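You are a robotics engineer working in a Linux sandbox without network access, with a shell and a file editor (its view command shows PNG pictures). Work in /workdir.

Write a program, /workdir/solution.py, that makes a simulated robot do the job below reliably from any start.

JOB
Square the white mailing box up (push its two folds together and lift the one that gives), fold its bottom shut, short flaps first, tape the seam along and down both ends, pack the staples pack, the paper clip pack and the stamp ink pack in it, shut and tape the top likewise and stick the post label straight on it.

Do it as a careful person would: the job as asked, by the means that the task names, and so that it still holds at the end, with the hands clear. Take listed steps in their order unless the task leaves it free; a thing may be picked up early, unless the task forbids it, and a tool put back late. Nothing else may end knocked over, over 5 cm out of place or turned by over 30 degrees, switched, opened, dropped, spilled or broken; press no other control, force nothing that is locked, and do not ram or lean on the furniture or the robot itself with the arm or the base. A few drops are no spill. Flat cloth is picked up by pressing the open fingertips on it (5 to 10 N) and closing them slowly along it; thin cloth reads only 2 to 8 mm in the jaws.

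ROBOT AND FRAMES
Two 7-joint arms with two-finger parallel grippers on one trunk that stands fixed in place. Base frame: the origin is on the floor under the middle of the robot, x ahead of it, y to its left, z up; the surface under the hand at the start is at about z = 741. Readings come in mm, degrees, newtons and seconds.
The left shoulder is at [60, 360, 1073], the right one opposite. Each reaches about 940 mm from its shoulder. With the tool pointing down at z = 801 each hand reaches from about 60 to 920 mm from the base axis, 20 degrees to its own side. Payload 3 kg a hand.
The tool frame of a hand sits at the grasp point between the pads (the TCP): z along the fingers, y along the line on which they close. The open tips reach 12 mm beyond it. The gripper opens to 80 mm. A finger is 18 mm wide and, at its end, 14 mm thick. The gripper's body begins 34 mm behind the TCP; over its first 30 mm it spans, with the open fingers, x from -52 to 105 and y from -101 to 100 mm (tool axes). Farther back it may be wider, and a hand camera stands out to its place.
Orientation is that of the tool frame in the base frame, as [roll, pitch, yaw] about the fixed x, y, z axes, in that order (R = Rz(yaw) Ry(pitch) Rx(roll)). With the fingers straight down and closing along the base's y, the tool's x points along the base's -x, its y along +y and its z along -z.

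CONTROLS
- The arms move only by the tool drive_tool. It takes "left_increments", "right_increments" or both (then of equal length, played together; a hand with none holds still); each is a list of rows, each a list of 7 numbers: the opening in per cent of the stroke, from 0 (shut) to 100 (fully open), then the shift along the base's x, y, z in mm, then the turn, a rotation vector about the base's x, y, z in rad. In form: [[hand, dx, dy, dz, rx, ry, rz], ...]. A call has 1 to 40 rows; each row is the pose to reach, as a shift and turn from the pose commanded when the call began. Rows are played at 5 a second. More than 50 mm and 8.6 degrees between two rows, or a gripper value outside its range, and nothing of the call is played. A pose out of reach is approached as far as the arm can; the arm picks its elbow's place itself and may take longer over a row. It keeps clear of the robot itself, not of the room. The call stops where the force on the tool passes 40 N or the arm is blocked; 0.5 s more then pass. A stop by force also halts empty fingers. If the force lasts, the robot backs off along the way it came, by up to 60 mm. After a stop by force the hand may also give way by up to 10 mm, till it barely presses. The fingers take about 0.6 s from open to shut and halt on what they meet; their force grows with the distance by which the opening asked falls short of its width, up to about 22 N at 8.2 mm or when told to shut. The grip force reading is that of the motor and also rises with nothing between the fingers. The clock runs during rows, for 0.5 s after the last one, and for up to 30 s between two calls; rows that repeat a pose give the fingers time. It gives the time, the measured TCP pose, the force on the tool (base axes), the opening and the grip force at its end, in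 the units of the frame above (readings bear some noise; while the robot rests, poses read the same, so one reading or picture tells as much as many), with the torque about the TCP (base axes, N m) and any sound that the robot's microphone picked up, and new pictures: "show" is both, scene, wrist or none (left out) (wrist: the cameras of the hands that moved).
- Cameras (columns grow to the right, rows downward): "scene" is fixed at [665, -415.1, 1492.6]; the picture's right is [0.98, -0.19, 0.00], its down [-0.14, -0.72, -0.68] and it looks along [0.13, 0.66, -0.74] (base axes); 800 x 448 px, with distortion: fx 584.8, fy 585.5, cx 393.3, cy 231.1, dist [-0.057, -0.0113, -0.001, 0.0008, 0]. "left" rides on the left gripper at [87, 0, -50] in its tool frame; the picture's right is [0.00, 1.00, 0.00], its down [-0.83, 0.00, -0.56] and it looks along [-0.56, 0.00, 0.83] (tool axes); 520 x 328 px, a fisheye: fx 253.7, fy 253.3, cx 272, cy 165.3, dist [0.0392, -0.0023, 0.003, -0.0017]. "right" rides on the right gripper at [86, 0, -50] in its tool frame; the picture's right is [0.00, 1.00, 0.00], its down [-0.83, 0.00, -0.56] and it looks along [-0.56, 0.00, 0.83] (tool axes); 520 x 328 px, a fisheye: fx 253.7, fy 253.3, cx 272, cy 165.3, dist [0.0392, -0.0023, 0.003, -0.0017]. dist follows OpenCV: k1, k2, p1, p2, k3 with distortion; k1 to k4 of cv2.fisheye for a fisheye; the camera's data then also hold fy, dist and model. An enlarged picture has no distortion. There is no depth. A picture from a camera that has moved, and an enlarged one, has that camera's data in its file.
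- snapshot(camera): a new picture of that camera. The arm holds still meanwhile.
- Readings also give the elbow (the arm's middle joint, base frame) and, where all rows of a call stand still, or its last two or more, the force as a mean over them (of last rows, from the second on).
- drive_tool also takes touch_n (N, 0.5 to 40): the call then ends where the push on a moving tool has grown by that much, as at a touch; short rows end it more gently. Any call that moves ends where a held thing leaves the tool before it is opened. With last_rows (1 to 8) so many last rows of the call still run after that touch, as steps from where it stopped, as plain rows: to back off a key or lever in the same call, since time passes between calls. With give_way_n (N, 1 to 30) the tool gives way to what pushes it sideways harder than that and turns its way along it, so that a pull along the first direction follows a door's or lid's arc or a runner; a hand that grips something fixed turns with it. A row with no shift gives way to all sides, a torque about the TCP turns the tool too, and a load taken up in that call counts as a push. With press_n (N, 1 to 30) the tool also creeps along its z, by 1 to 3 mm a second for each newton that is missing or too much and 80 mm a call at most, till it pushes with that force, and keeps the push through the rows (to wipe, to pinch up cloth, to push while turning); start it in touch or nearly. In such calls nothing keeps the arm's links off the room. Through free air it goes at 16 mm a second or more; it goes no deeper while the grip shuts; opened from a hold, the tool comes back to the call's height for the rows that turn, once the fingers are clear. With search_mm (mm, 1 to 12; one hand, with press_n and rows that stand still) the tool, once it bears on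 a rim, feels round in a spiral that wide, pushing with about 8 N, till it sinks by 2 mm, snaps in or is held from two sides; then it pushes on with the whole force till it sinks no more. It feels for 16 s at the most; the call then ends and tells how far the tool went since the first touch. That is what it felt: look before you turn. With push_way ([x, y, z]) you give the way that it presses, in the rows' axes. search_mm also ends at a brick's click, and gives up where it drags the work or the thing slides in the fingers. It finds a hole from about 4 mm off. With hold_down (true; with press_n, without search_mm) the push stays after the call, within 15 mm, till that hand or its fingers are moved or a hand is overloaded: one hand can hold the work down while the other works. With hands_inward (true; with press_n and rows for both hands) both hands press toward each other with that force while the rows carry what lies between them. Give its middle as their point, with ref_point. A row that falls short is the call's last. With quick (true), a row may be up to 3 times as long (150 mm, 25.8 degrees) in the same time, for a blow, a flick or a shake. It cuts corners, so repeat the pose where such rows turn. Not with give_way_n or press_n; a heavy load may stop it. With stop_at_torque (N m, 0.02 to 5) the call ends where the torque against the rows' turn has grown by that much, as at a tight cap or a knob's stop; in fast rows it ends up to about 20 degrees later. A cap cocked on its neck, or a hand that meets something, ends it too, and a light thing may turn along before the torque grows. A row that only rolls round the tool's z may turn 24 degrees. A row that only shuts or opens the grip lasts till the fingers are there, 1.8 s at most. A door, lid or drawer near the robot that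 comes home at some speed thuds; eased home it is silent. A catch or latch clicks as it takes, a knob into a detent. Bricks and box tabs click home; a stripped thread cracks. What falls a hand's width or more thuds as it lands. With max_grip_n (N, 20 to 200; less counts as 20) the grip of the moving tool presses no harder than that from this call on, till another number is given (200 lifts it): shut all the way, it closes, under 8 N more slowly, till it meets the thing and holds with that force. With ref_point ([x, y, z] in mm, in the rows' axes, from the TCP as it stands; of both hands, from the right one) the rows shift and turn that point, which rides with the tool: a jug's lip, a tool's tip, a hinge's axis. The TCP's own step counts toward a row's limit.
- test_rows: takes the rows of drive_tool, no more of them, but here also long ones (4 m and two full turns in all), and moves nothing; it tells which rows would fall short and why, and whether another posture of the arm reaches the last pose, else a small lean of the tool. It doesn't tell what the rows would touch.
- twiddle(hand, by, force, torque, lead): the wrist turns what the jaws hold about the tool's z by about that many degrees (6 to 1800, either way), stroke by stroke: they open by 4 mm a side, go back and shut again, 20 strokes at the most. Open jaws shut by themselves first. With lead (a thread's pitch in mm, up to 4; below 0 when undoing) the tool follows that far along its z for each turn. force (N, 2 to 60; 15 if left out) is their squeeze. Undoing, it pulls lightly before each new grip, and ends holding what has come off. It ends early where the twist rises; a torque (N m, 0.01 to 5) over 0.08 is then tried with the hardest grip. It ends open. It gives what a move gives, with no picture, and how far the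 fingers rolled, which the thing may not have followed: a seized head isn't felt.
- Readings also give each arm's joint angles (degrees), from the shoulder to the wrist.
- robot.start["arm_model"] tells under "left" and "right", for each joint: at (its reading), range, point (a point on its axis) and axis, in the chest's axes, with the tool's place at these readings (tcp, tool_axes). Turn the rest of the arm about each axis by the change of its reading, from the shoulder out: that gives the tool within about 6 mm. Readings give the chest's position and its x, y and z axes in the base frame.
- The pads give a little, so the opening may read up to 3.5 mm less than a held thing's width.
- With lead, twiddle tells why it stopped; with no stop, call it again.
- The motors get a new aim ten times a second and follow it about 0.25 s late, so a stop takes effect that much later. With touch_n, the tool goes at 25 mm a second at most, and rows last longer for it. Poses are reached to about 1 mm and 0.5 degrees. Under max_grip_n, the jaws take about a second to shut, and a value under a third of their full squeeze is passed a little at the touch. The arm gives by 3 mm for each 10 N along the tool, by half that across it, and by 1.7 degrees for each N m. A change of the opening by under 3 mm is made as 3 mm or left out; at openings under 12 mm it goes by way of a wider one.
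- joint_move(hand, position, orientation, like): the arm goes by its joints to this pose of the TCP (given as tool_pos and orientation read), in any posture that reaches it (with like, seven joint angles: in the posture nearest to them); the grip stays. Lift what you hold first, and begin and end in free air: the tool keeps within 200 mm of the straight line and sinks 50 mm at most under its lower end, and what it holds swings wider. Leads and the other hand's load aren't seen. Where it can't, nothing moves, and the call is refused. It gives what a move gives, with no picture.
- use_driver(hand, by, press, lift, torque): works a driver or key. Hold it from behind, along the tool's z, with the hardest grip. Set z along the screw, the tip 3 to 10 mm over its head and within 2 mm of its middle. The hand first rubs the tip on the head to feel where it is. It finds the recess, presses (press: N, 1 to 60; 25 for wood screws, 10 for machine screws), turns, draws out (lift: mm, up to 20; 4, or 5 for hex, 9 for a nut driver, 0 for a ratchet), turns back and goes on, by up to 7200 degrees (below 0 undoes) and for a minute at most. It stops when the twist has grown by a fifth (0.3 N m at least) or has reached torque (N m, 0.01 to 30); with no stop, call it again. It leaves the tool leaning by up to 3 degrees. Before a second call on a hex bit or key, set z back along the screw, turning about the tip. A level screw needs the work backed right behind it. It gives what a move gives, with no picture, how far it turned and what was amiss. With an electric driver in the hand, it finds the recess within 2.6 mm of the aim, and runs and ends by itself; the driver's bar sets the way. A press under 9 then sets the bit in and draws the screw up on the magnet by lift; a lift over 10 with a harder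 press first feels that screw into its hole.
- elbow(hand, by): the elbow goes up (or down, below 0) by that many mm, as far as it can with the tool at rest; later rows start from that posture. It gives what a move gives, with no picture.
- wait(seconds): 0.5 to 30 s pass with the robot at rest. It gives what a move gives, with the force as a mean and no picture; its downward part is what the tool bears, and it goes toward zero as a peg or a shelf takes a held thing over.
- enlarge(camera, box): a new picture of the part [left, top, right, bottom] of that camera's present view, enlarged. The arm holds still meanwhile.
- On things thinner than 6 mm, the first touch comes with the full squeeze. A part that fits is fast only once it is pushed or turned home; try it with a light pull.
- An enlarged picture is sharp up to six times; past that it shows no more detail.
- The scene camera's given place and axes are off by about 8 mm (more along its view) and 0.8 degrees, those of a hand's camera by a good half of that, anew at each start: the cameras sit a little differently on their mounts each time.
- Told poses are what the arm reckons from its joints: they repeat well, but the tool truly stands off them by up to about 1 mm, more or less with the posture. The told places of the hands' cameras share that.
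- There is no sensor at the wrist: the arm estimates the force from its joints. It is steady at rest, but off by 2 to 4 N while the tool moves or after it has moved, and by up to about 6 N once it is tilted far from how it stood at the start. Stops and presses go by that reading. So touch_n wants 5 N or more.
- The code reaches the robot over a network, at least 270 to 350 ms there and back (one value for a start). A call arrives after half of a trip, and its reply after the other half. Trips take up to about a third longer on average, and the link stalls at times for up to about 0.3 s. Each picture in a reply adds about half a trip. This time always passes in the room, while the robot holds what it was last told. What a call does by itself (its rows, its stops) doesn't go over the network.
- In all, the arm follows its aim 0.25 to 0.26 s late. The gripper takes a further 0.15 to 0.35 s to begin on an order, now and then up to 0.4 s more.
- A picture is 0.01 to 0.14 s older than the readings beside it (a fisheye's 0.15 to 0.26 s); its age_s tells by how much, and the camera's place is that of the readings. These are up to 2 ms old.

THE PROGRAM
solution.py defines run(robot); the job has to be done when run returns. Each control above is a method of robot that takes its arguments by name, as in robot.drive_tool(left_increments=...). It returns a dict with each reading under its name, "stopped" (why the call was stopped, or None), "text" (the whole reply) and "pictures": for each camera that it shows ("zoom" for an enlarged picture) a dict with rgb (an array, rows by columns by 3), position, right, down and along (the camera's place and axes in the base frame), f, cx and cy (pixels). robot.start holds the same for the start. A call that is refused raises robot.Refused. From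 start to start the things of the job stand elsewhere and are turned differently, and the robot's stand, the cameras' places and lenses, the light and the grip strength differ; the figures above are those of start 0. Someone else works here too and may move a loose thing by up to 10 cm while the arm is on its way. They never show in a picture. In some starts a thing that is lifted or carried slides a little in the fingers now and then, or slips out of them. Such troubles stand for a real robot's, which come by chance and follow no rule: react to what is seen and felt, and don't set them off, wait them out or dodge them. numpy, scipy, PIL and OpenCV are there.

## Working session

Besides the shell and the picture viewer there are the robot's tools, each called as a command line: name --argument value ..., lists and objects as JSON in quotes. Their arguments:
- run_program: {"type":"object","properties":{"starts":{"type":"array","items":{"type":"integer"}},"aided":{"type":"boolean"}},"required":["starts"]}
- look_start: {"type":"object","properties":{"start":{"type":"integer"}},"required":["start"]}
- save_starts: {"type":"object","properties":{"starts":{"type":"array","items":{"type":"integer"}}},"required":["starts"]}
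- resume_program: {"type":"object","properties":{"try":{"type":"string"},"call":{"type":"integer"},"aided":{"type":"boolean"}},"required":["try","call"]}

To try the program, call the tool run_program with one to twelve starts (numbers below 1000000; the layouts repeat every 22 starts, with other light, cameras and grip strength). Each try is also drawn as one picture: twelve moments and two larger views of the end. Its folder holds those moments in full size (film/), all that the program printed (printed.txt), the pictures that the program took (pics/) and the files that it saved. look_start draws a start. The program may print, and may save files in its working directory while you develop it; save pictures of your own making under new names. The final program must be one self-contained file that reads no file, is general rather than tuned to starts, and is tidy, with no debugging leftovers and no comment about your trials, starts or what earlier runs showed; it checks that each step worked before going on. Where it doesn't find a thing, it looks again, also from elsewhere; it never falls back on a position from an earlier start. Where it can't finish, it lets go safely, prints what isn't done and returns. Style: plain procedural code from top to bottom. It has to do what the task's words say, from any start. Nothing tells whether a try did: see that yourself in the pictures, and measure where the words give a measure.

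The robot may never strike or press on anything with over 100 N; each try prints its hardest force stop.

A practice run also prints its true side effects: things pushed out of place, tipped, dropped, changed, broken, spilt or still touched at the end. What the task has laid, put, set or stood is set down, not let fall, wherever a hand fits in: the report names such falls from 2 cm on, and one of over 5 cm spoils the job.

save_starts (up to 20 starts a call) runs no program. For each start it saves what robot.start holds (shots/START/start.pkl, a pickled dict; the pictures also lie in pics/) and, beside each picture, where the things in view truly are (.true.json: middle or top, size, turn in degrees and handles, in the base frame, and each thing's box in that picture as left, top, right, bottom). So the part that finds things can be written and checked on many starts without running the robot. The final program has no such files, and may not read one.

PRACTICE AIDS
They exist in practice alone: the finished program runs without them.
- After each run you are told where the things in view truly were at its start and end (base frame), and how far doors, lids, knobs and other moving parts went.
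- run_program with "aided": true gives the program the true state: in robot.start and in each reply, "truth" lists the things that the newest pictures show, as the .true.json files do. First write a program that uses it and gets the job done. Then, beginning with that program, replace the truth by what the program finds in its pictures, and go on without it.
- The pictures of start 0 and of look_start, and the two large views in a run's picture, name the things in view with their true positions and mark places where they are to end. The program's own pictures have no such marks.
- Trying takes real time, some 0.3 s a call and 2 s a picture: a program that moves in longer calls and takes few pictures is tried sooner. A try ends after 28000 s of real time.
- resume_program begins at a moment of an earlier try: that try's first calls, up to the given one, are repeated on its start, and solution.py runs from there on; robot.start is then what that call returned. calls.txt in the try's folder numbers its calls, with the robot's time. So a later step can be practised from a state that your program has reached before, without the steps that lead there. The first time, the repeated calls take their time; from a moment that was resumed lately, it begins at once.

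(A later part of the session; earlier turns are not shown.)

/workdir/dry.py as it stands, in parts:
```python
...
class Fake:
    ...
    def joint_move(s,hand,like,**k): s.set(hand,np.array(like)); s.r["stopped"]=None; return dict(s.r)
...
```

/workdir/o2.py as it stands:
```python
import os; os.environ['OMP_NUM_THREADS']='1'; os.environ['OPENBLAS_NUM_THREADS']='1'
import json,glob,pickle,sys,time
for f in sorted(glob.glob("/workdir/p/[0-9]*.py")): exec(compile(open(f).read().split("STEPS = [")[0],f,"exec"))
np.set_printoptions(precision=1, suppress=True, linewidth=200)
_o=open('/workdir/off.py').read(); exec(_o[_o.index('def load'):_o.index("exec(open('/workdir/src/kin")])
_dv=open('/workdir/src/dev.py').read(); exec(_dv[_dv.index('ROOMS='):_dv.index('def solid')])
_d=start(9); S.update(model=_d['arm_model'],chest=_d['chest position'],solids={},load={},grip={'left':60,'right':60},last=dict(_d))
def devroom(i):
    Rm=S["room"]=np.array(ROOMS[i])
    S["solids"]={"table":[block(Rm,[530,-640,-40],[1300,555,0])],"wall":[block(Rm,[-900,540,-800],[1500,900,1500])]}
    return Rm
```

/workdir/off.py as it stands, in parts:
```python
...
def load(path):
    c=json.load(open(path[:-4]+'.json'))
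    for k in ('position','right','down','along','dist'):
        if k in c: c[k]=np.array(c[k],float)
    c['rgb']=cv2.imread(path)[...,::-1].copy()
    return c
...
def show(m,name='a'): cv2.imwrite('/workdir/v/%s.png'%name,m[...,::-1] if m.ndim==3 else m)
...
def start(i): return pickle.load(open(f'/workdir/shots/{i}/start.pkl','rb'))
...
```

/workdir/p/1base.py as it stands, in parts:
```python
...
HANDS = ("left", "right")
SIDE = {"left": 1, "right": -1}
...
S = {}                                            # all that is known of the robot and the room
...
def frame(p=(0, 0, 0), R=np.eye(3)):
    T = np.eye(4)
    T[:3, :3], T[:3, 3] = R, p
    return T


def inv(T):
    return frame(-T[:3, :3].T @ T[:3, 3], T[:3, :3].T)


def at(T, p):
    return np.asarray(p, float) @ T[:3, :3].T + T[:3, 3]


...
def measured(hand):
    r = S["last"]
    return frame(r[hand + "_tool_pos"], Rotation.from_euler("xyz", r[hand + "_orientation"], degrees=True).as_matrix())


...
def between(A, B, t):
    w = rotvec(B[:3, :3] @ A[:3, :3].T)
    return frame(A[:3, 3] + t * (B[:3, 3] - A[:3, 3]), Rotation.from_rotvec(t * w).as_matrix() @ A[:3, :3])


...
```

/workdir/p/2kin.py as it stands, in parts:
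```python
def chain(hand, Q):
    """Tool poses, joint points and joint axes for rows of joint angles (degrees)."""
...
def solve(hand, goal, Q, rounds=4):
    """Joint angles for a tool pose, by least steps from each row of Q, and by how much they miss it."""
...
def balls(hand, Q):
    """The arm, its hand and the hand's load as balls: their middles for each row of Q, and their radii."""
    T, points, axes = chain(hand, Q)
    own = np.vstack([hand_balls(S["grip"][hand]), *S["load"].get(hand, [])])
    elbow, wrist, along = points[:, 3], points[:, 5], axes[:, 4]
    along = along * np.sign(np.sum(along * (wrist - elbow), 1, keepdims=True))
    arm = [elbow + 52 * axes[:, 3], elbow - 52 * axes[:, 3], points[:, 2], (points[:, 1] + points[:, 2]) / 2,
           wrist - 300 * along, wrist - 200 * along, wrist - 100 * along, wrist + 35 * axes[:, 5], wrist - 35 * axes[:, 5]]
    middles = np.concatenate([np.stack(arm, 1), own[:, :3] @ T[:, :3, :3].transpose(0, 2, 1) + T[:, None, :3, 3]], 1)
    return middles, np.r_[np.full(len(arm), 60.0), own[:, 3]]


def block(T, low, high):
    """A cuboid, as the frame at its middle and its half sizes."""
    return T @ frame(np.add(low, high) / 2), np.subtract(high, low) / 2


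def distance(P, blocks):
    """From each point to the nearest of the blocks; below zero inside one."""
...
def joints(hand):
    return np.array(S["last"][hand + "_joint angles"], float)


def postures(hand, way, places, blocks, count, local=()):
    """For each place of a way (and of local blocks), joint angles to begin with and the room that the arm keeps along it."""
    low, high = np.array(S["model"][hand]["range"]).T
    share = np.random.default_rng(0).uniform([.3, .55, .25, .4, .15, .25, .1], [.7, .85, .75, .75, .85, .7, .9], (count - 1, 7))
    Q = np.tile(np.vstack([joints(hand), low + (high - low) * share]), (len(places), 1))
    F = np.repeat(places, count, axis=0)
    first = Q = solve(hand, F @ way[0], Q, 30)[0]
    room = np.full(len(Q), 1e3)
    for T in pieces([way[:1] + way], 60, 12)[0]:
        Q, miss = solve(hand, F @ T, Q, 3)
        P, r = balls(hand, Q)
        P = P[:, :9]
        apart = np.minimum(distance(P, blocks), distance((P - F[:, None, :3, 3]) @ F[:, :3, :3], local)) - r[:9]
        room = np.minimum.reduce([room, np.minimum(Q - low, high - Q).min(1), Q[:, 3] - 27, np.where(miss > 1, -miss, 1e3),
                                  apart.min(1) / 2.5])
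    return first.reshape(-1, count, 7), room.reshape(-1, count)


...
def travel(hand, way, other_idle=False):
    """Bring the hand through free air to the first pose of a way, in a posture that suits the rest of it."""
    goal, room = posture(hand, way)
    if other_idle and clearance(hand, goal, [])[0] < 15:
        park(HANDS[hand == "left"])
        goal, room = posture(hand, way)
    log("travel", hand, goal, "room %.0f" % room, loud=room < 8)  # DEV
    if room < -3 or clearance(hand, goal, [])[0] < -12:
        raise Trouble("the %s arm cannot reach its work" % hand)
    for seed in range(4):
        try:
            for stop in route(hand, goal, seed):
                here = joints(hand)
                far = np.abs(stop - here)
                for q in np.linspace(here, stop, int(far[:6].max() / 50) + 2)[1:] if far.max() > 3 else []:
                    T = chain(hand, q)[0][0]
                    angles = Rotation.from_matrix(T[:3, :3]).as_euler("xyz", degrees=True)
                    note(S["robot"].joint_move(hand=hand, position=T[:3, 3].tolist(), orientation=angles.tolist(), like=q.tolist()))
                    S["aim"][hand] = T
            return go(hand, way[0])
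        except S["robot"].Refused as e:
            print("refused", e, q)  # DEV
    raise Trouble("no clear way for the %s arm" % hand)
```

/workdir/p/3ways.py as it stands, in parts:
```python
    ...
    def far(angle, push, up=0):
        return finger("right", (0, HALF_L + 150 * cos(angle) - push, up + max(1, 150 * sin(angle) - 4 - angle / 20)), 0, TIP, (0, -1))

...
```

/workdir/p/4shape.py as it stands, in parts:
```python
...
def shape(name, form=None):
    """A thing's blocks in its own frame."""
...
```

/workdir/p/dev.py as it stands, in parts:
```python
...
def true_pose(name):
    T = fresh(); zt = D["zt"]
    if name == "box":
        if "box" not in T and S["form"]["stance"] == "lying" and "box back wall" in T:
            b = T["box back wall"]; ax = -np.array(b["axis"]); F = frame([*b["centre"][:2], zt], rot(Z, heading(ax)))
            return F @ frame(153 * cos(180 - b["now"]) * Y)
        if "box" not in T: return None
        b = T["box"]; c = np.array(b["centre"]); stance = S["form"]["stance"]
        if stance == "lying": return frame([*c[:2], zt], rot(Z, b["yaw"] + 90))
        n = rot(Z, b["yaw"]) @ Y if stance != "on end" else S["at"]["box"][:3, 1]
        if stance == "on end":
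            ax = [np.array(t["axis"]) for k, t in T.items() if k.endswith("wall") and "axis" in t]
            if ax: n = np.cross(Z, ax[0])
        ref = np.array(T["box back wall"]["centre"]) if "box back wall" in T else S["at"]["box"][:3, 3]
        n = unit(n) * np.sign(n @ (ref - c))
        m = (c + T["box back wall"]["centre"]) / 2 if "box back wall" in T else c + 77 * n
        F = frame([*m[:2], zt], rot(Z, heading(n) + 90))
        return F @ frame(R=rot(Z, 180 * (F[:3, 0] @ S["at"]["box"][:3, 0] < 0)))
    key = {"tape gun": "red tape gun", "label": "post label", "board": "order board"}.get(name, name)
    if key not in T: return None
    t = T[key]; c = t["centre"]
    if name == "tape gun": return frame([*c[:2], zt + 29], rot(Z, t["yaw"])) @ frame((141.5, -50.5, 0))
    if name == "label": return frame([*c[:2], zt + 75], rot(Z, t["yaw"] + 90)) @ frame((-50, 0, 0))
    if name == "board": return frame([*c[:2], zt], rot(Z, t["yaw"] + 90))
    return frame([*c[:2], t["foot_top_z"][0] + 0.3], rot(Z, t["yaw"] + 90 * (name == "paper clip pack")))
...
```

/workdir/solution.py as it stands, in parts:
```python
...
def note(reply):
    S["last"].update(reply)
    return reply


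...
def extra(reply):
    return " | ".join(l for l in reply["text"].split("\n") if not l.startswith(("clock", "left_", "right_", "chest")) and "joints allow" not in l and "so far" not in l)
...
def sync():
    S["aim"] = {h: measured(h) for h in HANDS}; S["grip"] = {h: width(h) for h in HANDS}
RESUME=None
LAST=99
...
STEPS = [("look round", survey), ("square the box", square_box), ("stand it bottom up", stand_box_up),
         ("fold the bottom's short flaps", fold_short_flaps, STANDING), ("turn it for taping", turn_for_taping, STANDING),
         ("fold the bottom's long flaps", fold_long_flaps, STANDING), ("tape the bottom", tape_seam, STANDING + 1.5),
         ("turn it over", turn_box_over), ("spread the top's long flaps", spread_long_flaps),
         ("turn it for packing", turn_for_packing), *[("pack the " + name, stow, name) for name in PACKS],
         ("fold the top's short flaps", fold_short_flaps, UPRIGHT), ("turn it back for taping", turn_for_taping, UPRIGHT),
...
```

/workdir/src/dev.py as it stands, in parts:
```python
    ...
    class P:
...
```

View /workdir/runs/059_start4/film.png

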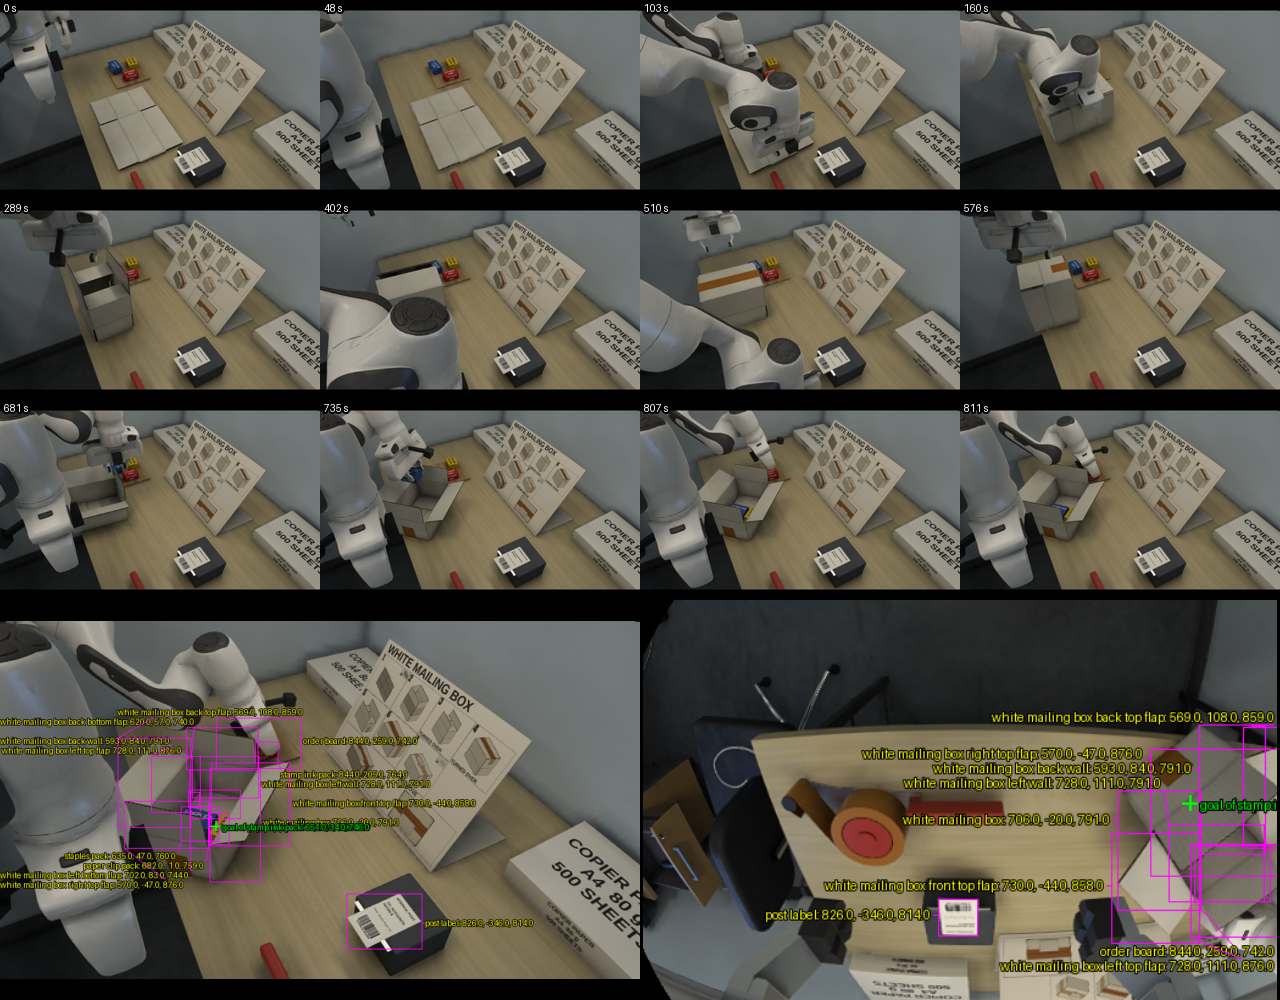

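```bash
cd /workdir && grep "gun cmd" runs/059_start4/printed.txt | cut -c1-140; cat > t.py <<'E'
exec(open('o2.py').read())
r='runs/059_start4'; d=pickle.load(open(sorted(glob.glob(r+'/rec*.pkl'))[-1],'rb')); S.update(d['S']); S['last']=d['last']
q=joints('left'); T=measured('left'); T[:3,3]=[856.5,205.2,791.]
for t in np.linspace(0,1,8): q=solve('left',between(measured('left'),T,t),q)[0][0]
print(q); P,rr=balls('left',q)
for i in range(9): print(i,at(inv(S['at']['table']),P[0,i]),{n:int(distance(P[0,i],b)-rr[i]) for n,b in S['solids'].items() if distance(P[0,i],b)-rr[i]<90})
print(at(inv(S['at']['table']),chain('left',q)[1][0]))
E
python3 t.py
```

```text
 gun cmd [120.  -0. 133.] is [125.9  -0.4 133. ] F [ 4.1  3.3 -1.1] FL [-5.1 -1.4 27.7] w 22.0 heard: rip
 gun cmd [120.  -0. 178.] is [123.1  -0.3 178.8] F [2.  1.9 0.3] FL [-5.2 -1.7 27.9] w 22.1 heard: rip
 gun cmd [120.4   0.  183.2] is [120.5   1.  183.3] F [-0.   1.9  0. ] FL [-4.8 -1.3 27.5] w 22.0 
 gun cmd [117.6   0.  188. ] is [117.8   0.3 187.5] F [-0.3  2.1 -0.6] FL [-4.9 -1.4 27.7] w 22.0 
 gun cmd [105.3  -0.  189.1] is [104.9   1.5 190.9] F [0.6 3.4 5.2] FL [-4.2 -1.6 27.3] w 22.0 heard: rip
 gun cmd [ 93.  -0. 185.] is [ 92.7   0.8 190.7] F [ 1.4  3.4 13.4] FL [-3.7 -1.9 27. ] w 22.0 
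 gun cmd [ 36.  -0. 185.] is [ 35.6   0.8 190.7] F [ 1.7  2.2 15.8] FL [-4.1 -1.8 27.3] w 22.0 heard: rip, rip
 gun cmd [-40.   0. 185.] is [-39.8   0.8 190.7] F [ 2.7  2.9 17.4] FL [-11.1   1.3  32.2] w 22.0 heard: rip, rip
 gun cmd [-103.     0.   185.5] is [-102.3    1.3  190.6] F [ 1.3  2.1 16.2] FL [-11.    1.   32.2] w 22.0 heard: rip, rip
 gun cmd [-113.    0.  186.] is [-111.4    0.5  190.7] F [ 0.3  3.5 13.6] FL [-11.1   0.6  32.3] w 22.0 
 gun cmd [-116.5   -0.   186.3] is [-118.    -0.1  185.8] F [-0.5  1.6 -1.5] FL [-11.    0.8  32.2] w 22.1 
 gun cmd [-120.1   -0.   185.1] is [-120.5    0.3  185.2] F [-0.8  2.3 -1.5] FL [-11.2   0.8  32.5] w 22.2 
 gun cmd [-122.3    0.   181.7] is [-122.5    0.8  181.4] F [-1.8  2.9 -1.5] FL [-10.5   0.7  32.3] w 22.2 
 gun cmd [-122.    0.  178.] is [-124.1   -0.1  175.8] F [-3.5  2.  -0.5] FL [-10.1   0.6  32.2] w 22.2 
 gun cmd [-120.    0.  170.] is [-123.7    0.6  167.6] F [-5.3  3.1 -0.3] FL [-9.4  0.  32. ] w 22.2 heard: rip
 gun cmd [-119.   -0.  137.] is [-122.7    0.6  134.5] F [-4.   3.2 -1.1] FL [-9.6  0.1 32.5] w 22.4 heard: rip
 gun cmd [-119.   -0.  137.] is [-120.8    0.1  135.8] F [-2.3  2.8 -1.6] FL [-9.  -0.  31.8] w 22.5 
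 gun cmd [-119.   -0.  137.] is [-123.1    0.6  135.2] F [-4.8  2.6  0.8] FL [-9.4  0.5 32.2] w 22.5 heard: snap
[ -14.5   71.2   40.4   66.1  -59.9   40.9 -144.2]
0 [-148.8 -125.6  345.6] {'room': 50}
1 [-150.  -207.7  409.4] {}
2 [-182.5 -119.9  437. ] {'room': 44}
3 [-327.2 -157.5  386. ] {'room': 82}
4 [ -31.9 -165.1  381.5] {}
5 [  41.9 -207.2  328.7] {}
6 [ 115.6 -249.3  275.9] {}
7 [ 210.  -264.   230.1] {}
8 [ 168.8 -318.8  216.1] {'box': 26, 'wings': 53}
[[-472.  -195.   335. ]
 [-472.  -195.   335. ]
 [-182.5 -119.9  437. ]
 [-149.4 -166.6  377.5]
 [ 189.4 -291.4  223.1]
 [ 189.4 -291.4  223.1]
 [ 290.4 -348.1  147. ]]
```

View /workdir/v/a.png

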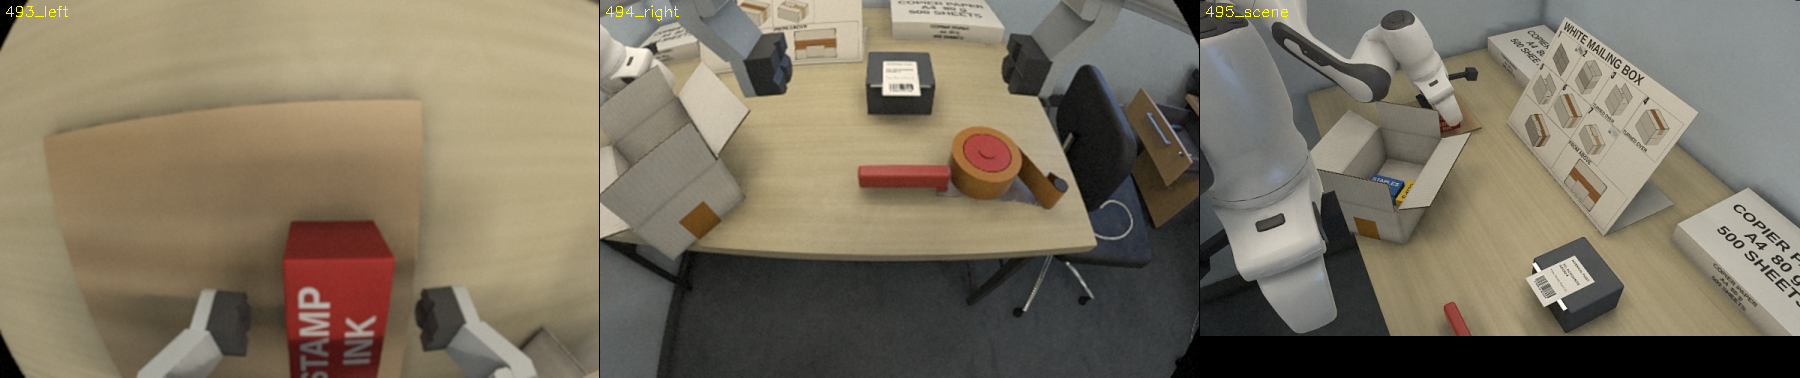

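```bash
cd /workdir && sed -n 403,416p runs/059_start7/calls.txt; grep -B2 -A6 "^60[0-9] travel left" runs/059_start13/log.txt; cat > x.py <<'E'


def probe():
    sync(); S["grip"]["left"]=40
    print(joints("left"))
    def jm(q):
        T=chain("left",q)[0][0]; a=Rotation.from_matrix(T[:3,:3]).as_euler("xyz",degrees=True); c=S["last"]["clock"]
        try: note(S["robot"].joint_move(hand="left",position=T[:3,3].tolist(),orientation=a.tolist(),like=list(map(float,q)))); print("ok",T[:3,3],joints("left"),round(S["last"]["clock"]-c,1),extra(S["last"])); return True
        except S["robot"].Refused as e: print("no",T[:3,3],q,e)
    h=joints("left"); g=np.array([41.5,29.2,-4.1,87.7,0.9,45.7,-179.8])
    for t in (1,.9,.8,.7,.5,.3):
        if jm(h+t*(g-h)): break
    jm(g); jm(h)
STEPS[10]=("probe",probe)
E
python3 b.py truth last=10 && sed -i 's/^RESUME=None/RESUME=None; D["step"]=10/' solution.py && cat x.py >> solution.py; python3 -c "
import pickle;d=pickle.load(open('shots/9/start.pkl','rb'));m=d['arm_model'];print(m['left']['axis'],m['right']['axis'],m['left']['range'])"
```

```text
403 734.5 s snapshot
404 736.6 s drive_tool
405 738.3 s drive_tool
406 740.3 s drive_tool
407 742.4 s joint_move
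408 744.4 s joint_move
409 747.2 s joint_move
410 749.7 s joint_move
411 750.4 s snapshot
412 750.8 s snapshot
413 751.3 s snapshot
[[0.0, 0.0, -1.0], [0.095, 0.9955, 0.0], [0.18, -0.0172, -0.9835], [0.1912, 0.9814, 0.0179], [-0.8683, 0.1606, 0.4694], [0.1819, 0.9833, 0.0], [0.0005, -0.0001, 1.0]] [[0.0, 0.0, 1.0], [-0.1262, 0.992, 0.0], [-0.0424, -0.0054, 0.9991], [-0.208, 0.9781, -0.0035], [0.8284, 0.1743, -0.5323], [-0.2059, 0.9786, -0.0001], [0.0, -0.0001, -1.0]] [[-164.0, 164.0], [-99.0, 99.0], [-164.0, 164.0], [6.0, 174.0], [-164.0, 164.0], [-33.0, 179.0], [-209.0, 119.0]]
```

resume_program --try "059_start7" --call 407

```text
start 7: the program ran to its end; ended at 751 s after 8 calls; force stops 0; side effects: ct staples is still touched; picture: runs/060_start7/film.png
truly, at the start (base frame, mm): staples pack middle [829.0, 139.0, 775.0], turned -101.0 degrees; white mailing box inside top [651.0, -142.0, 828.0], turned -110.0 degrees; paper clip pack middle [916.0, 116.0, 773.0], turned -111.0 degrees; stamp ink pack middle [849.0, 36.0, 776.0], turned -17.0 degrees; post label middle [707.0, -487.0, 825.0], turned -133.0 degrees; white mailing box back wall middle [641.0, -298.0, 761.0], turned to 178.0 degrees (shut 90.0, open 0.0); white mailing box back bottom flap middle [557.0, -267.0, 761.0], turned to 0.0 degrees (shut 90.0, open 0.0); white mailing box back top flap middle [724.0, -329.0, 761.0], turned to 0.0 degrees (shut 90.0, open 0.0); label feeder middle [732.0, -510.0, 787.0], turned -133.0 degrees; white mailing box front bottom flap middle [610.0, -126.0, 751.0], turned to 0.0 degrees (shut 90.0, open 0.0); white mailing box front top flap middle [776.0, -188.0, 751.0], turned to 0.0 degrees (shut 90.0, open 0.0); white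 mailing box left wall middle [705.0, -124.0, 758.0], turned to 2.0 degrees (shut 90.0, open 0.0); red tape gun middle [518.0, -576.0, 779.0], turned -110.0 degrees; white mailing box left bottom flap middle [626.0, -95.0, 758.0], turned to 0.0 degrees (shut 90.0, open 0.0); white mailing box left top flap middle [785.0, -154.0, 758.0], turned to 0.0 degrees (shut 90.0, open 0.0); order board middle [862.0, 89.0, 754.0], turned -105.0 degrees
truly, at the end (base frame, mm): white mailing box middle [678.0, -196.0, 802.0], turned -131.0 degrees; staples pack middle [829.0, 132.0, 962.0], turned -106.0 degrees; white mailing box inside top [620.0, -146.0, 757.0], turned -131.0 degrees; paper clip pack middle [916.0, 116.0, 773.0], turned -111.0 degrees; stamp ink pack middle [849.0, 36.0, 776.0], turned -17.0 degrees; post label middle [707.0, -487.0, 825.0], turned -133.0 degrees; order board middle [862.0, 89.0, 754.0], turned -105.0 degrees; white mailing box left top flap middle [691.0, -63.0, 887.0], turned to -0.2 degrees (shut 90.0, open 0.0); white mailing box left wall middle [691.0, -63.0, 802.0], turned to 87.5 degrees (shut 90.0, open 0.0); white mailing box right top flap middle [545.0, -232.0, 887.0], turned to 0.3 degrees (shut 90.0, open 0.0); white mailing box left bottom flap middle [667.0, -93.0, 755.0], turned to 90.0 degrees (shut 90.0, open 0.0); red tape gun middle [518.0, -577.0, 779.0], turned -110.0 degrees; white mailing box back top flap middle [532.0, -78.0, 871.0], turned to -62.1 degrees (shut 90.0, open 0.0); white mailing box front top flap middle [704.0, -218.0, 870.0], turned to -62.7 degrees (shut 90.0, open 0.0); white mailing box back wall middle [558.0, -100.0, 802.0], turned to 92.5 degrees (shut 90.0, open 0.0); white mailing box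 right wall middle [545.0, -232.0, 802.0], turned to 87.5 degrees (shut 90.0, open 0.0)
truly, parts that move: white mailing box back wall turns from 90 (shut) to 0 (open) degrees: 178 at the start, 45 to 178 on the way, 92.5 at the end; white mailing box back bottom flap turns from 90 (shut) to 0 (open) degrees: 0 at the start, 0 to 90.4 on the way, 90.3 at the end; white mailing box back top flap turns from 90 (shut) to 0 (open) degrees: 0 at the start, -105.5 to 0.7 on the way, -62.1 at the end; white mailing box front bottom flap turns from 90 (shut) to 0 (open) degrees: 0 at the start, 0 to 90.4 on the way, 90.3 at the end; white mailing box front top flap turns from 90 (shut) to 0 (open) degrees: 0 at the start, -106.6 to 1.6 on the way, -62.7 at the end; white mailing box left wall turns from 90 (shut) to 0 (open) degrees: 2 at the start, 2 to 135 on the way, 87.5 at the end; white mailing box left bottom flap turns from 90 (shut) to 0 (open) degrees: 0 at the start, 0 to 151.9 on the way, 90 at the end; white mailing box left top flap turns from 90 (shut) to 0 (open) degrees: 0 at the start, -0.2 to 0 on the way, -0.2 at the end
== 10 probe call 0 clock 742 real 510 cpu 1
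[ 9.4 59.  11.7 43.3  7.9 76.2 86.6]
no [ 653. -102. 1038.] [  41.5   29.2   -4.1   87.7    0.9   45.7 -179.8] it found no way there; nothing moved
no [ 673.8  -90.5 1031.2] [  38.3   32.2   -2.5   83.3    1.6   48.8 -153.2] it found no way there; nothing moved
no [ 693.8  -77.1 1024.2] [  35.1   35.2   -0.9   78.8    2.3   51.8 -126.5] it found no way there; nothing moved
no [ 713.2  -61.7 1017.2] [ 31.9  38.1   0.6  74.4   3.   54.9 -99.9] it found no way there; nothing moved
no [ 749.4  -24.9 1003.5] [ 25.5  44.1   3.8  65.5   4.4  61.  -46.6] it found no way there; nothing moved
ok [781.8  20.5 990.8] [19.  50.1  6.9 56.5  5.9 67.2  6.9] 4.8 
no [ 653. -102. 1038.] [  41.5   29.2   -4.1   87.7    0.9   45.7 -179.8] it found no way there; nothing moved
ok [820.4 105.2 974.2] [10.  59.1 10.3 42.8  9.1 76.7 86. ] 3.5
```

```bash
cd /workdir && cat > p/5look.py <<'E'


def project(cam, P):
    """Pixels of points in the base frame."""
    q = (np.asarray(P, float) - cam["position"]) @ np.array([cam["right"], cam["down"], cam["along"]]).T
    k = cam.get("dist")
    if k is not None and cam.get("model") == "fisheye":
        r = np.hypot(q[..., 0], q[..., 1]) + 1e-9
        t = np.arctan2(r, q[..., 2])
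        s = t * (1 + k[0] * t**2 + k[1] * t**4 + k[2] * t**6 + k[3] * t**8) / r
        s = np.where(t > 1.45, 1e3, s)
        u, v = q[..., 0] * s, q[..., 1] * s
    else:
        depth = np.maximum(q[..., 2], 1e-3)
        u, v = q[..., 0] / depth, q[..., 1] / depth
        if k is not None:
            r2 = np.minimum(u * u + v * v, 1.5)
            s = 1 + k[0] * r2 + k[1] * r2**2 + k[4] * r2**3
            u, v = (u * s + 2 * k[2] * u * v + k[3] * (r2 + 2 * u * u),
                    v * s + k[2] * (r2 + 2 * v * v) + 2 * k[3] * u * v)
    return np.stack([cam["cx"] + cam["f"] * u, cam["cy"] + cam.get("fy", cam["f"]) * v], -1)
E
python3 - <<'E'
s=open('/workdir/p/2kin.py').read()
a=s.index("    arm = [elbow + 52"); b=s.index("def block(")
s=s[:a]+'''    lobe = -SIDE[hand] * axes[:, 5]
    arm = [elbow + 52 * axes[:, 3], elbow - 52 * axes[:, 3], points[:, 2], (points[:, 1] + points[:, 2]) / 2]
    arm += [wrist - back * along + out * lobe for back, out in ((300, 0), (220, 0), (165, 55), (85, 82), (0, 72), (0, 0))]
    middles = np.concatenate([np.stack(arm, 1), own[:, :3] @ T[:, :3, :3].transpose(0, 2, 1) + T[:, None, :3, 3]], 1)
    return middles, np.r_[60, 60, 60, 60, 60, 60, 52, 46, 58, 58, own[:, 3]]


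'''+s[b:]
s=s.replace("P = P[:, :9]","P = P[:, :10]").replace("r[:9]","r[:10]")
s=s.replace("""                far = np.abs(stop - here)
                for q in np.linspace(here, stop, int(far[:6].max() / 50) + 2)[1:] if far.max() > 3 else []:""","""                far = np.max(np.abs(stop - here) / ([50] * 6 + [75 if hand in S["load"] else 150]))
                for q in np.linspace(here, stop, int(far) + 2)[1:] if far > 0.06 else []:""")
open('/workdir/p/2kin.py','w').write(s)
E
cat > t.py <<'E'
exec(open('o2.py').read())
ims=[]
for r,n in (('059_start4',7),('059_start4',10),('059_start4',16),('059_start4',-1),('059_start0',18),('059_start13',-2)):
    d=pickle.load(open(sorted(glob.glob('runs/'+r+'/rec*.pkl'))[n],'rb')); S.update(d['S']); S['last']=d['last']
    c=d['pics'][-1]; m=cv2.imdecode(c['rgb'],1).copy()
    for h in HANDS:
        P,rr=balls(h,joints(h))
        for p,x in list(zip(P[0],rr))[:10]+list(zip(P[0],rr))[23:26]:
            z=(p-c['position'])@c['along']
            if z>100: cv2.circle(m,tuple(int(v) for v in project(c,p)),int(x*c['f']/z),(255,0,0) if h=='left' else (0,200,0),1)
    ims.append(m[:,:600])
show(np.vstack([np.hstack(ims[:3]),np.hstack(ims[3:])]))
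E
python3 t.py
```

```text
(no output)
```

View /workdir/v/a.png

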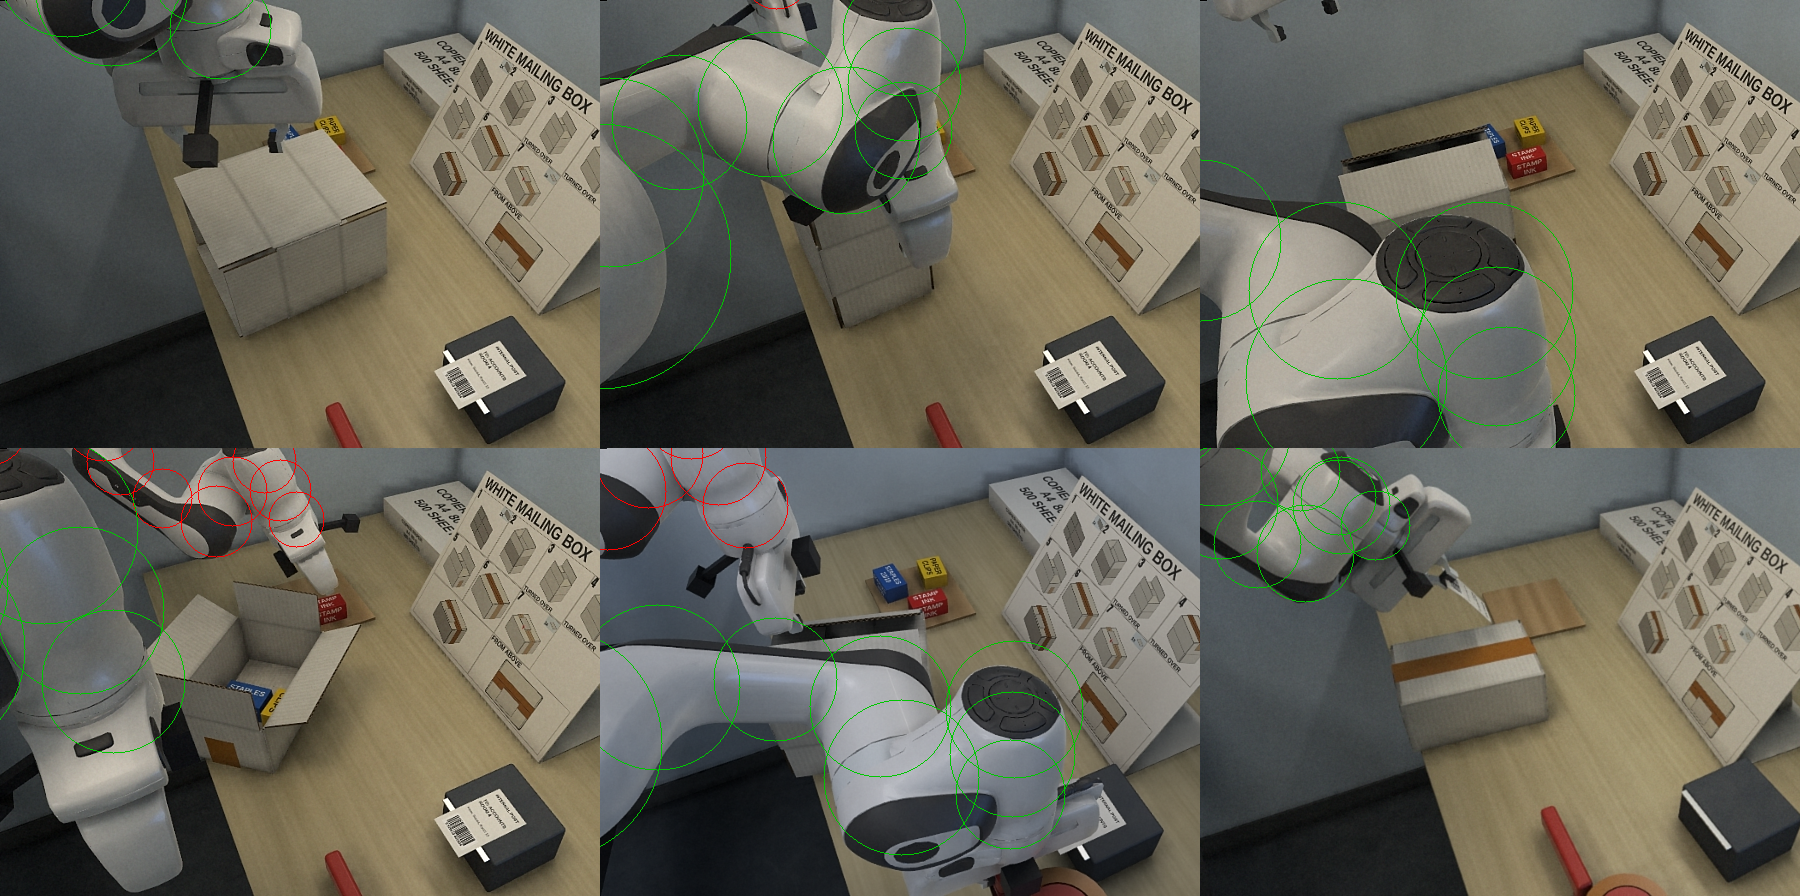

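```bash
cd /workdir && sed -i 's/(85, 82), (0, 72)/(85, 85), (0, 80)/' p/2kin.py && for s in 13 0 7 4; do echo "--- $s"; grep -v "gun cmd\|check .* off \[ *-*0\. *-*0\.\]\|^turn\|^hold" runs/059_start$s/printed.txt | sed -n 1,17p | cut -c1-130; done; grep "tape gun" runs/059_start13/printed.txt; cat > t.py <<'E'
exec(open('o2.py').read())
for f in sorted(glob.glob('runs/059_start13/rec*.pkl'))[:18]:
    d=pickle.load(open(f,'rb')); t=d['T'].get('red tape gun')
    if t: print(f[-7:],d['kind'],d['step'],d['call'],t['centre'],t['yaw'])
E
python3 t.py
```

```text
--- 13
== 0 look round call 0 clock 0 real 0 cpu 0
== 1 square the box call 33 clock 46 real 30 cpu 1
place [ 105.  -489.8    0. ] 5.0 room 25 clear 12
  check box off [-0.4  3.6] 0.0 
  locate box off [ 21.5 -23.1] -8.8 baw=178
felt [np.float64(0.20000000000004547), np.float64(0.7000000000000455)]
  locate box off [-0.9 -1.1] 0.0 baw=155 lw=25 rw=25
  locate box off [-0.6 -5.1] -2.0 baw=91 lw=89 rw=89
== 2 stand it bottom up call 107 clock 191 real 158 cpu 6
place [ 120.  -519.8    0. ] -8.0 room 25 clear 33
  locate box off [ 0.6 -2.9] 0.1 baw=90 lw=90 rw=90
== 3 fold the bottom's short flaps call 138 clock 247 real 201 cpu 10
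  locate box off [0.5 0.1] 0.0 lbof=92 rbof=94 baw=91 lw=89 rw=89
== 4 turn it for taping call 160 clock 293 real 239 cpu 11
place [ 140.  -519.8    0. ] 2.0 room 15 clear 22
  locate box off [-0.1  0.4] 0.2 lbof=92 rbof=93 baw=91 lw=89 rw=89
== 5 fold the bottom's long flaps call 180 clock 328 real 270 cpu 16
--- 0
== 0 look round call 0 clock 0 real 0 cpu 0
== 1 square the box call 32 clock 45 real 30 cpu 1
place [ 105. -515.    0.] 5.0 room 25 clear 26
  check box off [-0.1  2.8] -0.1 
  locate box off [2.1 1.2] 0.8 baw=178
  check box off [ 0.9 -3.3] 0.3 
felt [np.float64(-0.20000000000004547), np.float64(0.2999999999999545)]
  locate box off [-1.   0.1] -0.0 baw=155 lw=25 rw=25
  locate box off [-0.8 -8. ] -0.0 baw=91 lw=89 rw=89
== 2 stand it bottom up call 108 clock 193 real 154 cpu 6
place [ 120. -515.    0.] 15.0 room 25 clear 29
  locate box off [ 0.6 -1.8] 0.3 baw=90 lw=90 rw=90
== 3 fold the bottom's short flaps call 141 clock 251 real 198 cpu 10
  locate box off [0.1 0.5] -0.0 lbof=93 rbof=93 baw=90 lw=90 rw=90
== 4 turn it for taping call 162 clock 293 real 233 cpu 11
place [ 120. -575.    0.] -1.0 room 25 clear 17
  locate box off [ 2.4 -1.3] -0.2 lbof=93 rbof=92 baw=93 lw=87 rw=87
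--- 7
== 0 look round call 0 clock 0 real 0 cpu 0
== 1 square the box call 32 clock 46 real 30 cpu 1
place [ 125.  -529.8    0. ] -18.0 room 25 clear 28
  locate box off [ 2.3 -4.1] 0.1 baw=178
felt [np.float64(-0.2999999999999545), np.float64(-0.20000000000004547)]
  locate box off [0. 0.] 0.0 baw=155 lw=25 rw=25
  locate box off [-0.3 -2.2] 0.0 baw=91 lw=89 rw=89
== 2 stand it bottom up call 109 clock 192 real 153 cpu 6
place [ 120.  -529.8    0. ] 2.0 room 25 clear 25
  locate box off [ 0.  -0.8] 0.0 baw=90 lw=90 rw=90
== 3 fold the bottom's short flaps call 141 clock 249 real 198 cpu 10
  locate box off [-0.  -0.5] -0.0 lbof=92 rbof=93 baw=90 lw=90 rw=90
== 4 turn it for taping call 163 clock 296 real 236 cpu 11
place [ 120.  -499.8    0. ] -15.0 room 16 clear 19
  locate box off [-2.3  0.9] 0.3 lbof=92 rbof=93 baw=93 lw=87 rw=87
== 5 fold the bottom's long flaps call 183 clock 331 real 266 cpu 16
  locate box off [ 0.1 -0.5] -0.0 babof=53 fbof=53 lbof=92 rbof=93 baw=92 lw=88 rw=88
--- 4
== 0 look round call 0 clock 0 real 0 cpu 0
== 1 square the box call 33 clock 48 real 31 cpu 1
place [ 150. -525.    0.] 3.0 room 25 clear 16
  check box off [0.5 2.9] -0.6 
  locate box off [12.9 -3.6] 0.5 baw=178
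felt [np.float64(0.7000000000000455), np.float64(0.8999999999999773)]
  locate box off [-0.1 -1. ] 0.0 baw=155 lw=25 rw=25
  locate box off [ 0.6 -7. ] 0.0 baw=91 lw=89 rw=89
== 2 stand it bottom up call 106 clock 190 real 153 cpu 6
place [ 120. -525.    0.] 3.0 room 25 clear 31
  locate box off [ 0.4 -2.5] 0.4 baw=90 lw=90 rw=90
== 3 fold the bottom's short flaps call 137 clock 244 real 195 cpu 10
  locate box off [0. 0.] 0.0 lbof=93 rbof=92 baw=90 lw=90 rw=90
== 4 turn it for taping call 159 clock 288 real 231 cpu 11
place [ 100. -495.    0.] -5.0 room 25 clear 28
  locate box off [ 2.5 -0.3] 0.6 lbof=93 rbof=92 baw=93 lw=87 rw=87
== 5 fold the bottom's long flaps call 180 clock 324 real 263 cpu 15
  locate tape gun off [5.2 6.6] 10.0 
  check tape gun off [0. 0.] 0.0 
  locate tape gun off [1.  0.2] 0.0 
  check tape gun off [ 0. -0.] 0.0 
001.pkl start 0 0 [604.0, -532.0, 760.0] -111.0
002.pkl calib 0 33 [604.0, -532.0, 760.0] -111.0
015.pkl check 5 192 [587.0, -524.0, 760.0] -101.0
017.pkl locate 6 211 [587.0, -524.0, 760.0] -101.0
018.pkl check 6 220 [587.0, -524.0, 760.0] -101.0
```

```bash
cd /workdir && sed -i 's/frame(153 \* cos(180/frame(150 * cos(180/' p/dev.py && cat >> o2.py <<'E'
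def rec(r,n=None):
    f=r if n is None else sorted(glob.glob('/workdir/runs/%03d_start%s/rec*.pkl'%tuple(map(int,r.split('_')))))[n-1 if n>0 else n]
    d=pickle.load(open(f,'rb')); S.update(d['S']); S['last']=d['last']
    for p in d['pics']: p['rgb']=cv2.imdecode(p['rgb'],1)
    return d
def sheet(ims,cols=3,W=520,H=328,name='a'):
    o=[]
    for m in ims:
        if m.ndim==2: m=np.dstack([m]*3)
        s=min(W/m.shape[1],H/m.shape[0]); m=cv2.resize(m.astype(np.uint8),None,fx=s,fy=s,interpolation=cv2.INTER_AREA if s<1 else cv2.INTER_CUBIC); c=np.zeros((H,W,3),np.uint8); c[:m.shape[0],:m.shape[1]]=m[:H,:W]; o.append(c)
    while len(o)%cols: o.append(o[0]*0)
    show(np.vstack([np.hstack(o[i:i+cols]) for i in range(0,len(o),cols)]),name)
def upr(p,m=None):
    m=p['rgb'] if m is None else m
    return m[::-1,::-1] if p['down'][2]>0.1 else m
E
cat > t.py <<'E'
exec(open('o2.py').read())
ims=[]
for n in (2,3,4): ims+=[upr(p) for p in rec('59_13',n)['pics']]
sheet(ims,3)
E
python3 t.py
```

```text
(no output)
```

View /workdir/v/a.png

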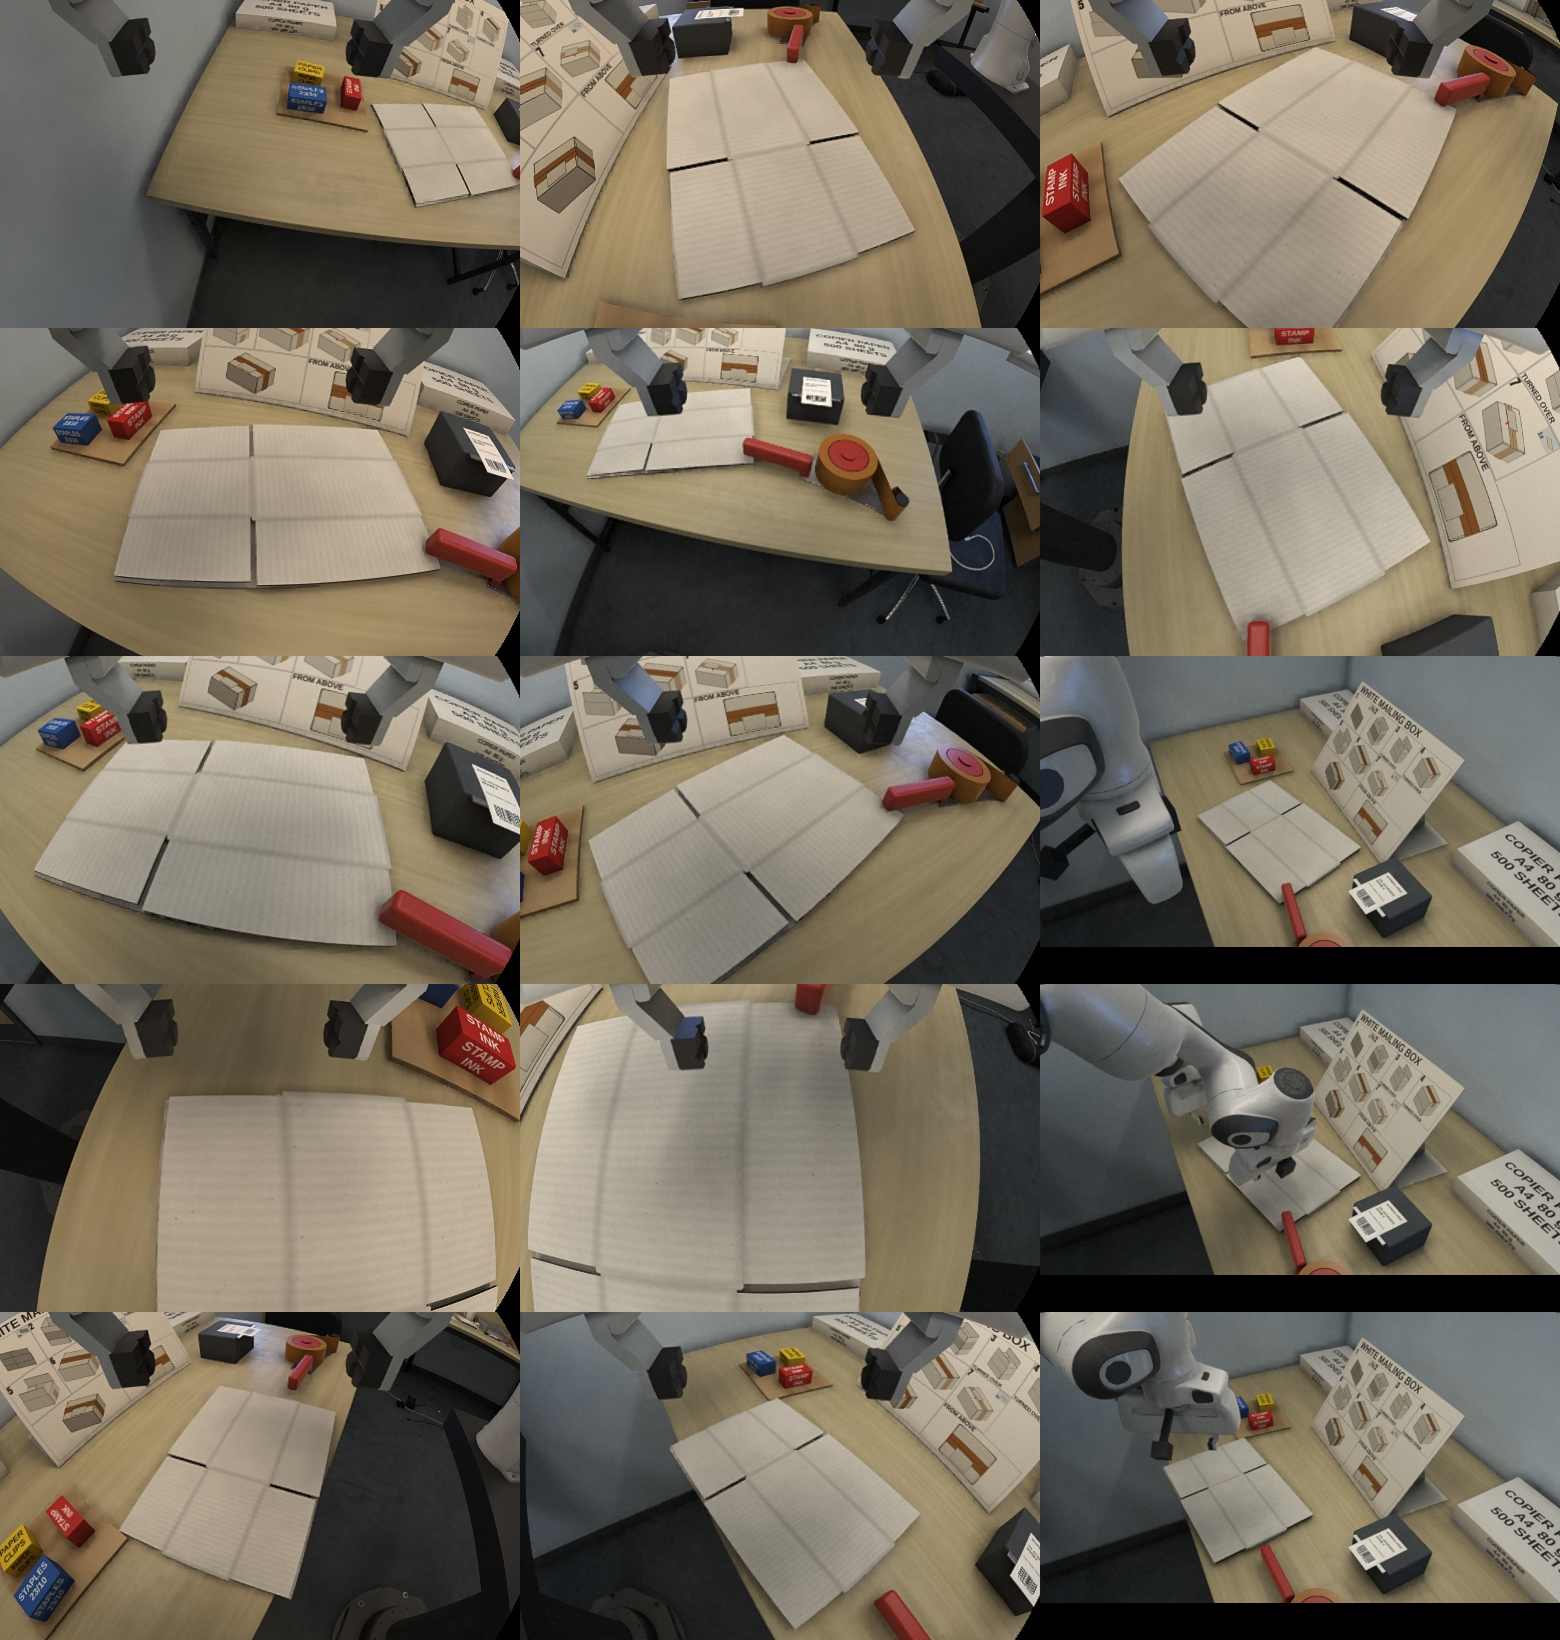

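```bash
cd /workdir
cat > t.py <<'E'
exec(open('o2.py').read())
ims=[]
for f in sorted(glob.glob('runs/059_start13/rec*.pkl')):
    d=rec(f)
    if d['kind']=='check':
        for p in d['pics'][:-1]:
            m=upr(p).copy(); cv2.putText(m,"%s s%d %s"%(f[-7:-4],d['step'],p['name']),(5,30),0,1,(255,255,0),2); ims.append(m)
sheet(ims[2:],6,310,196); print(len(ims))
E
python3 t.py
```

```text
37
```

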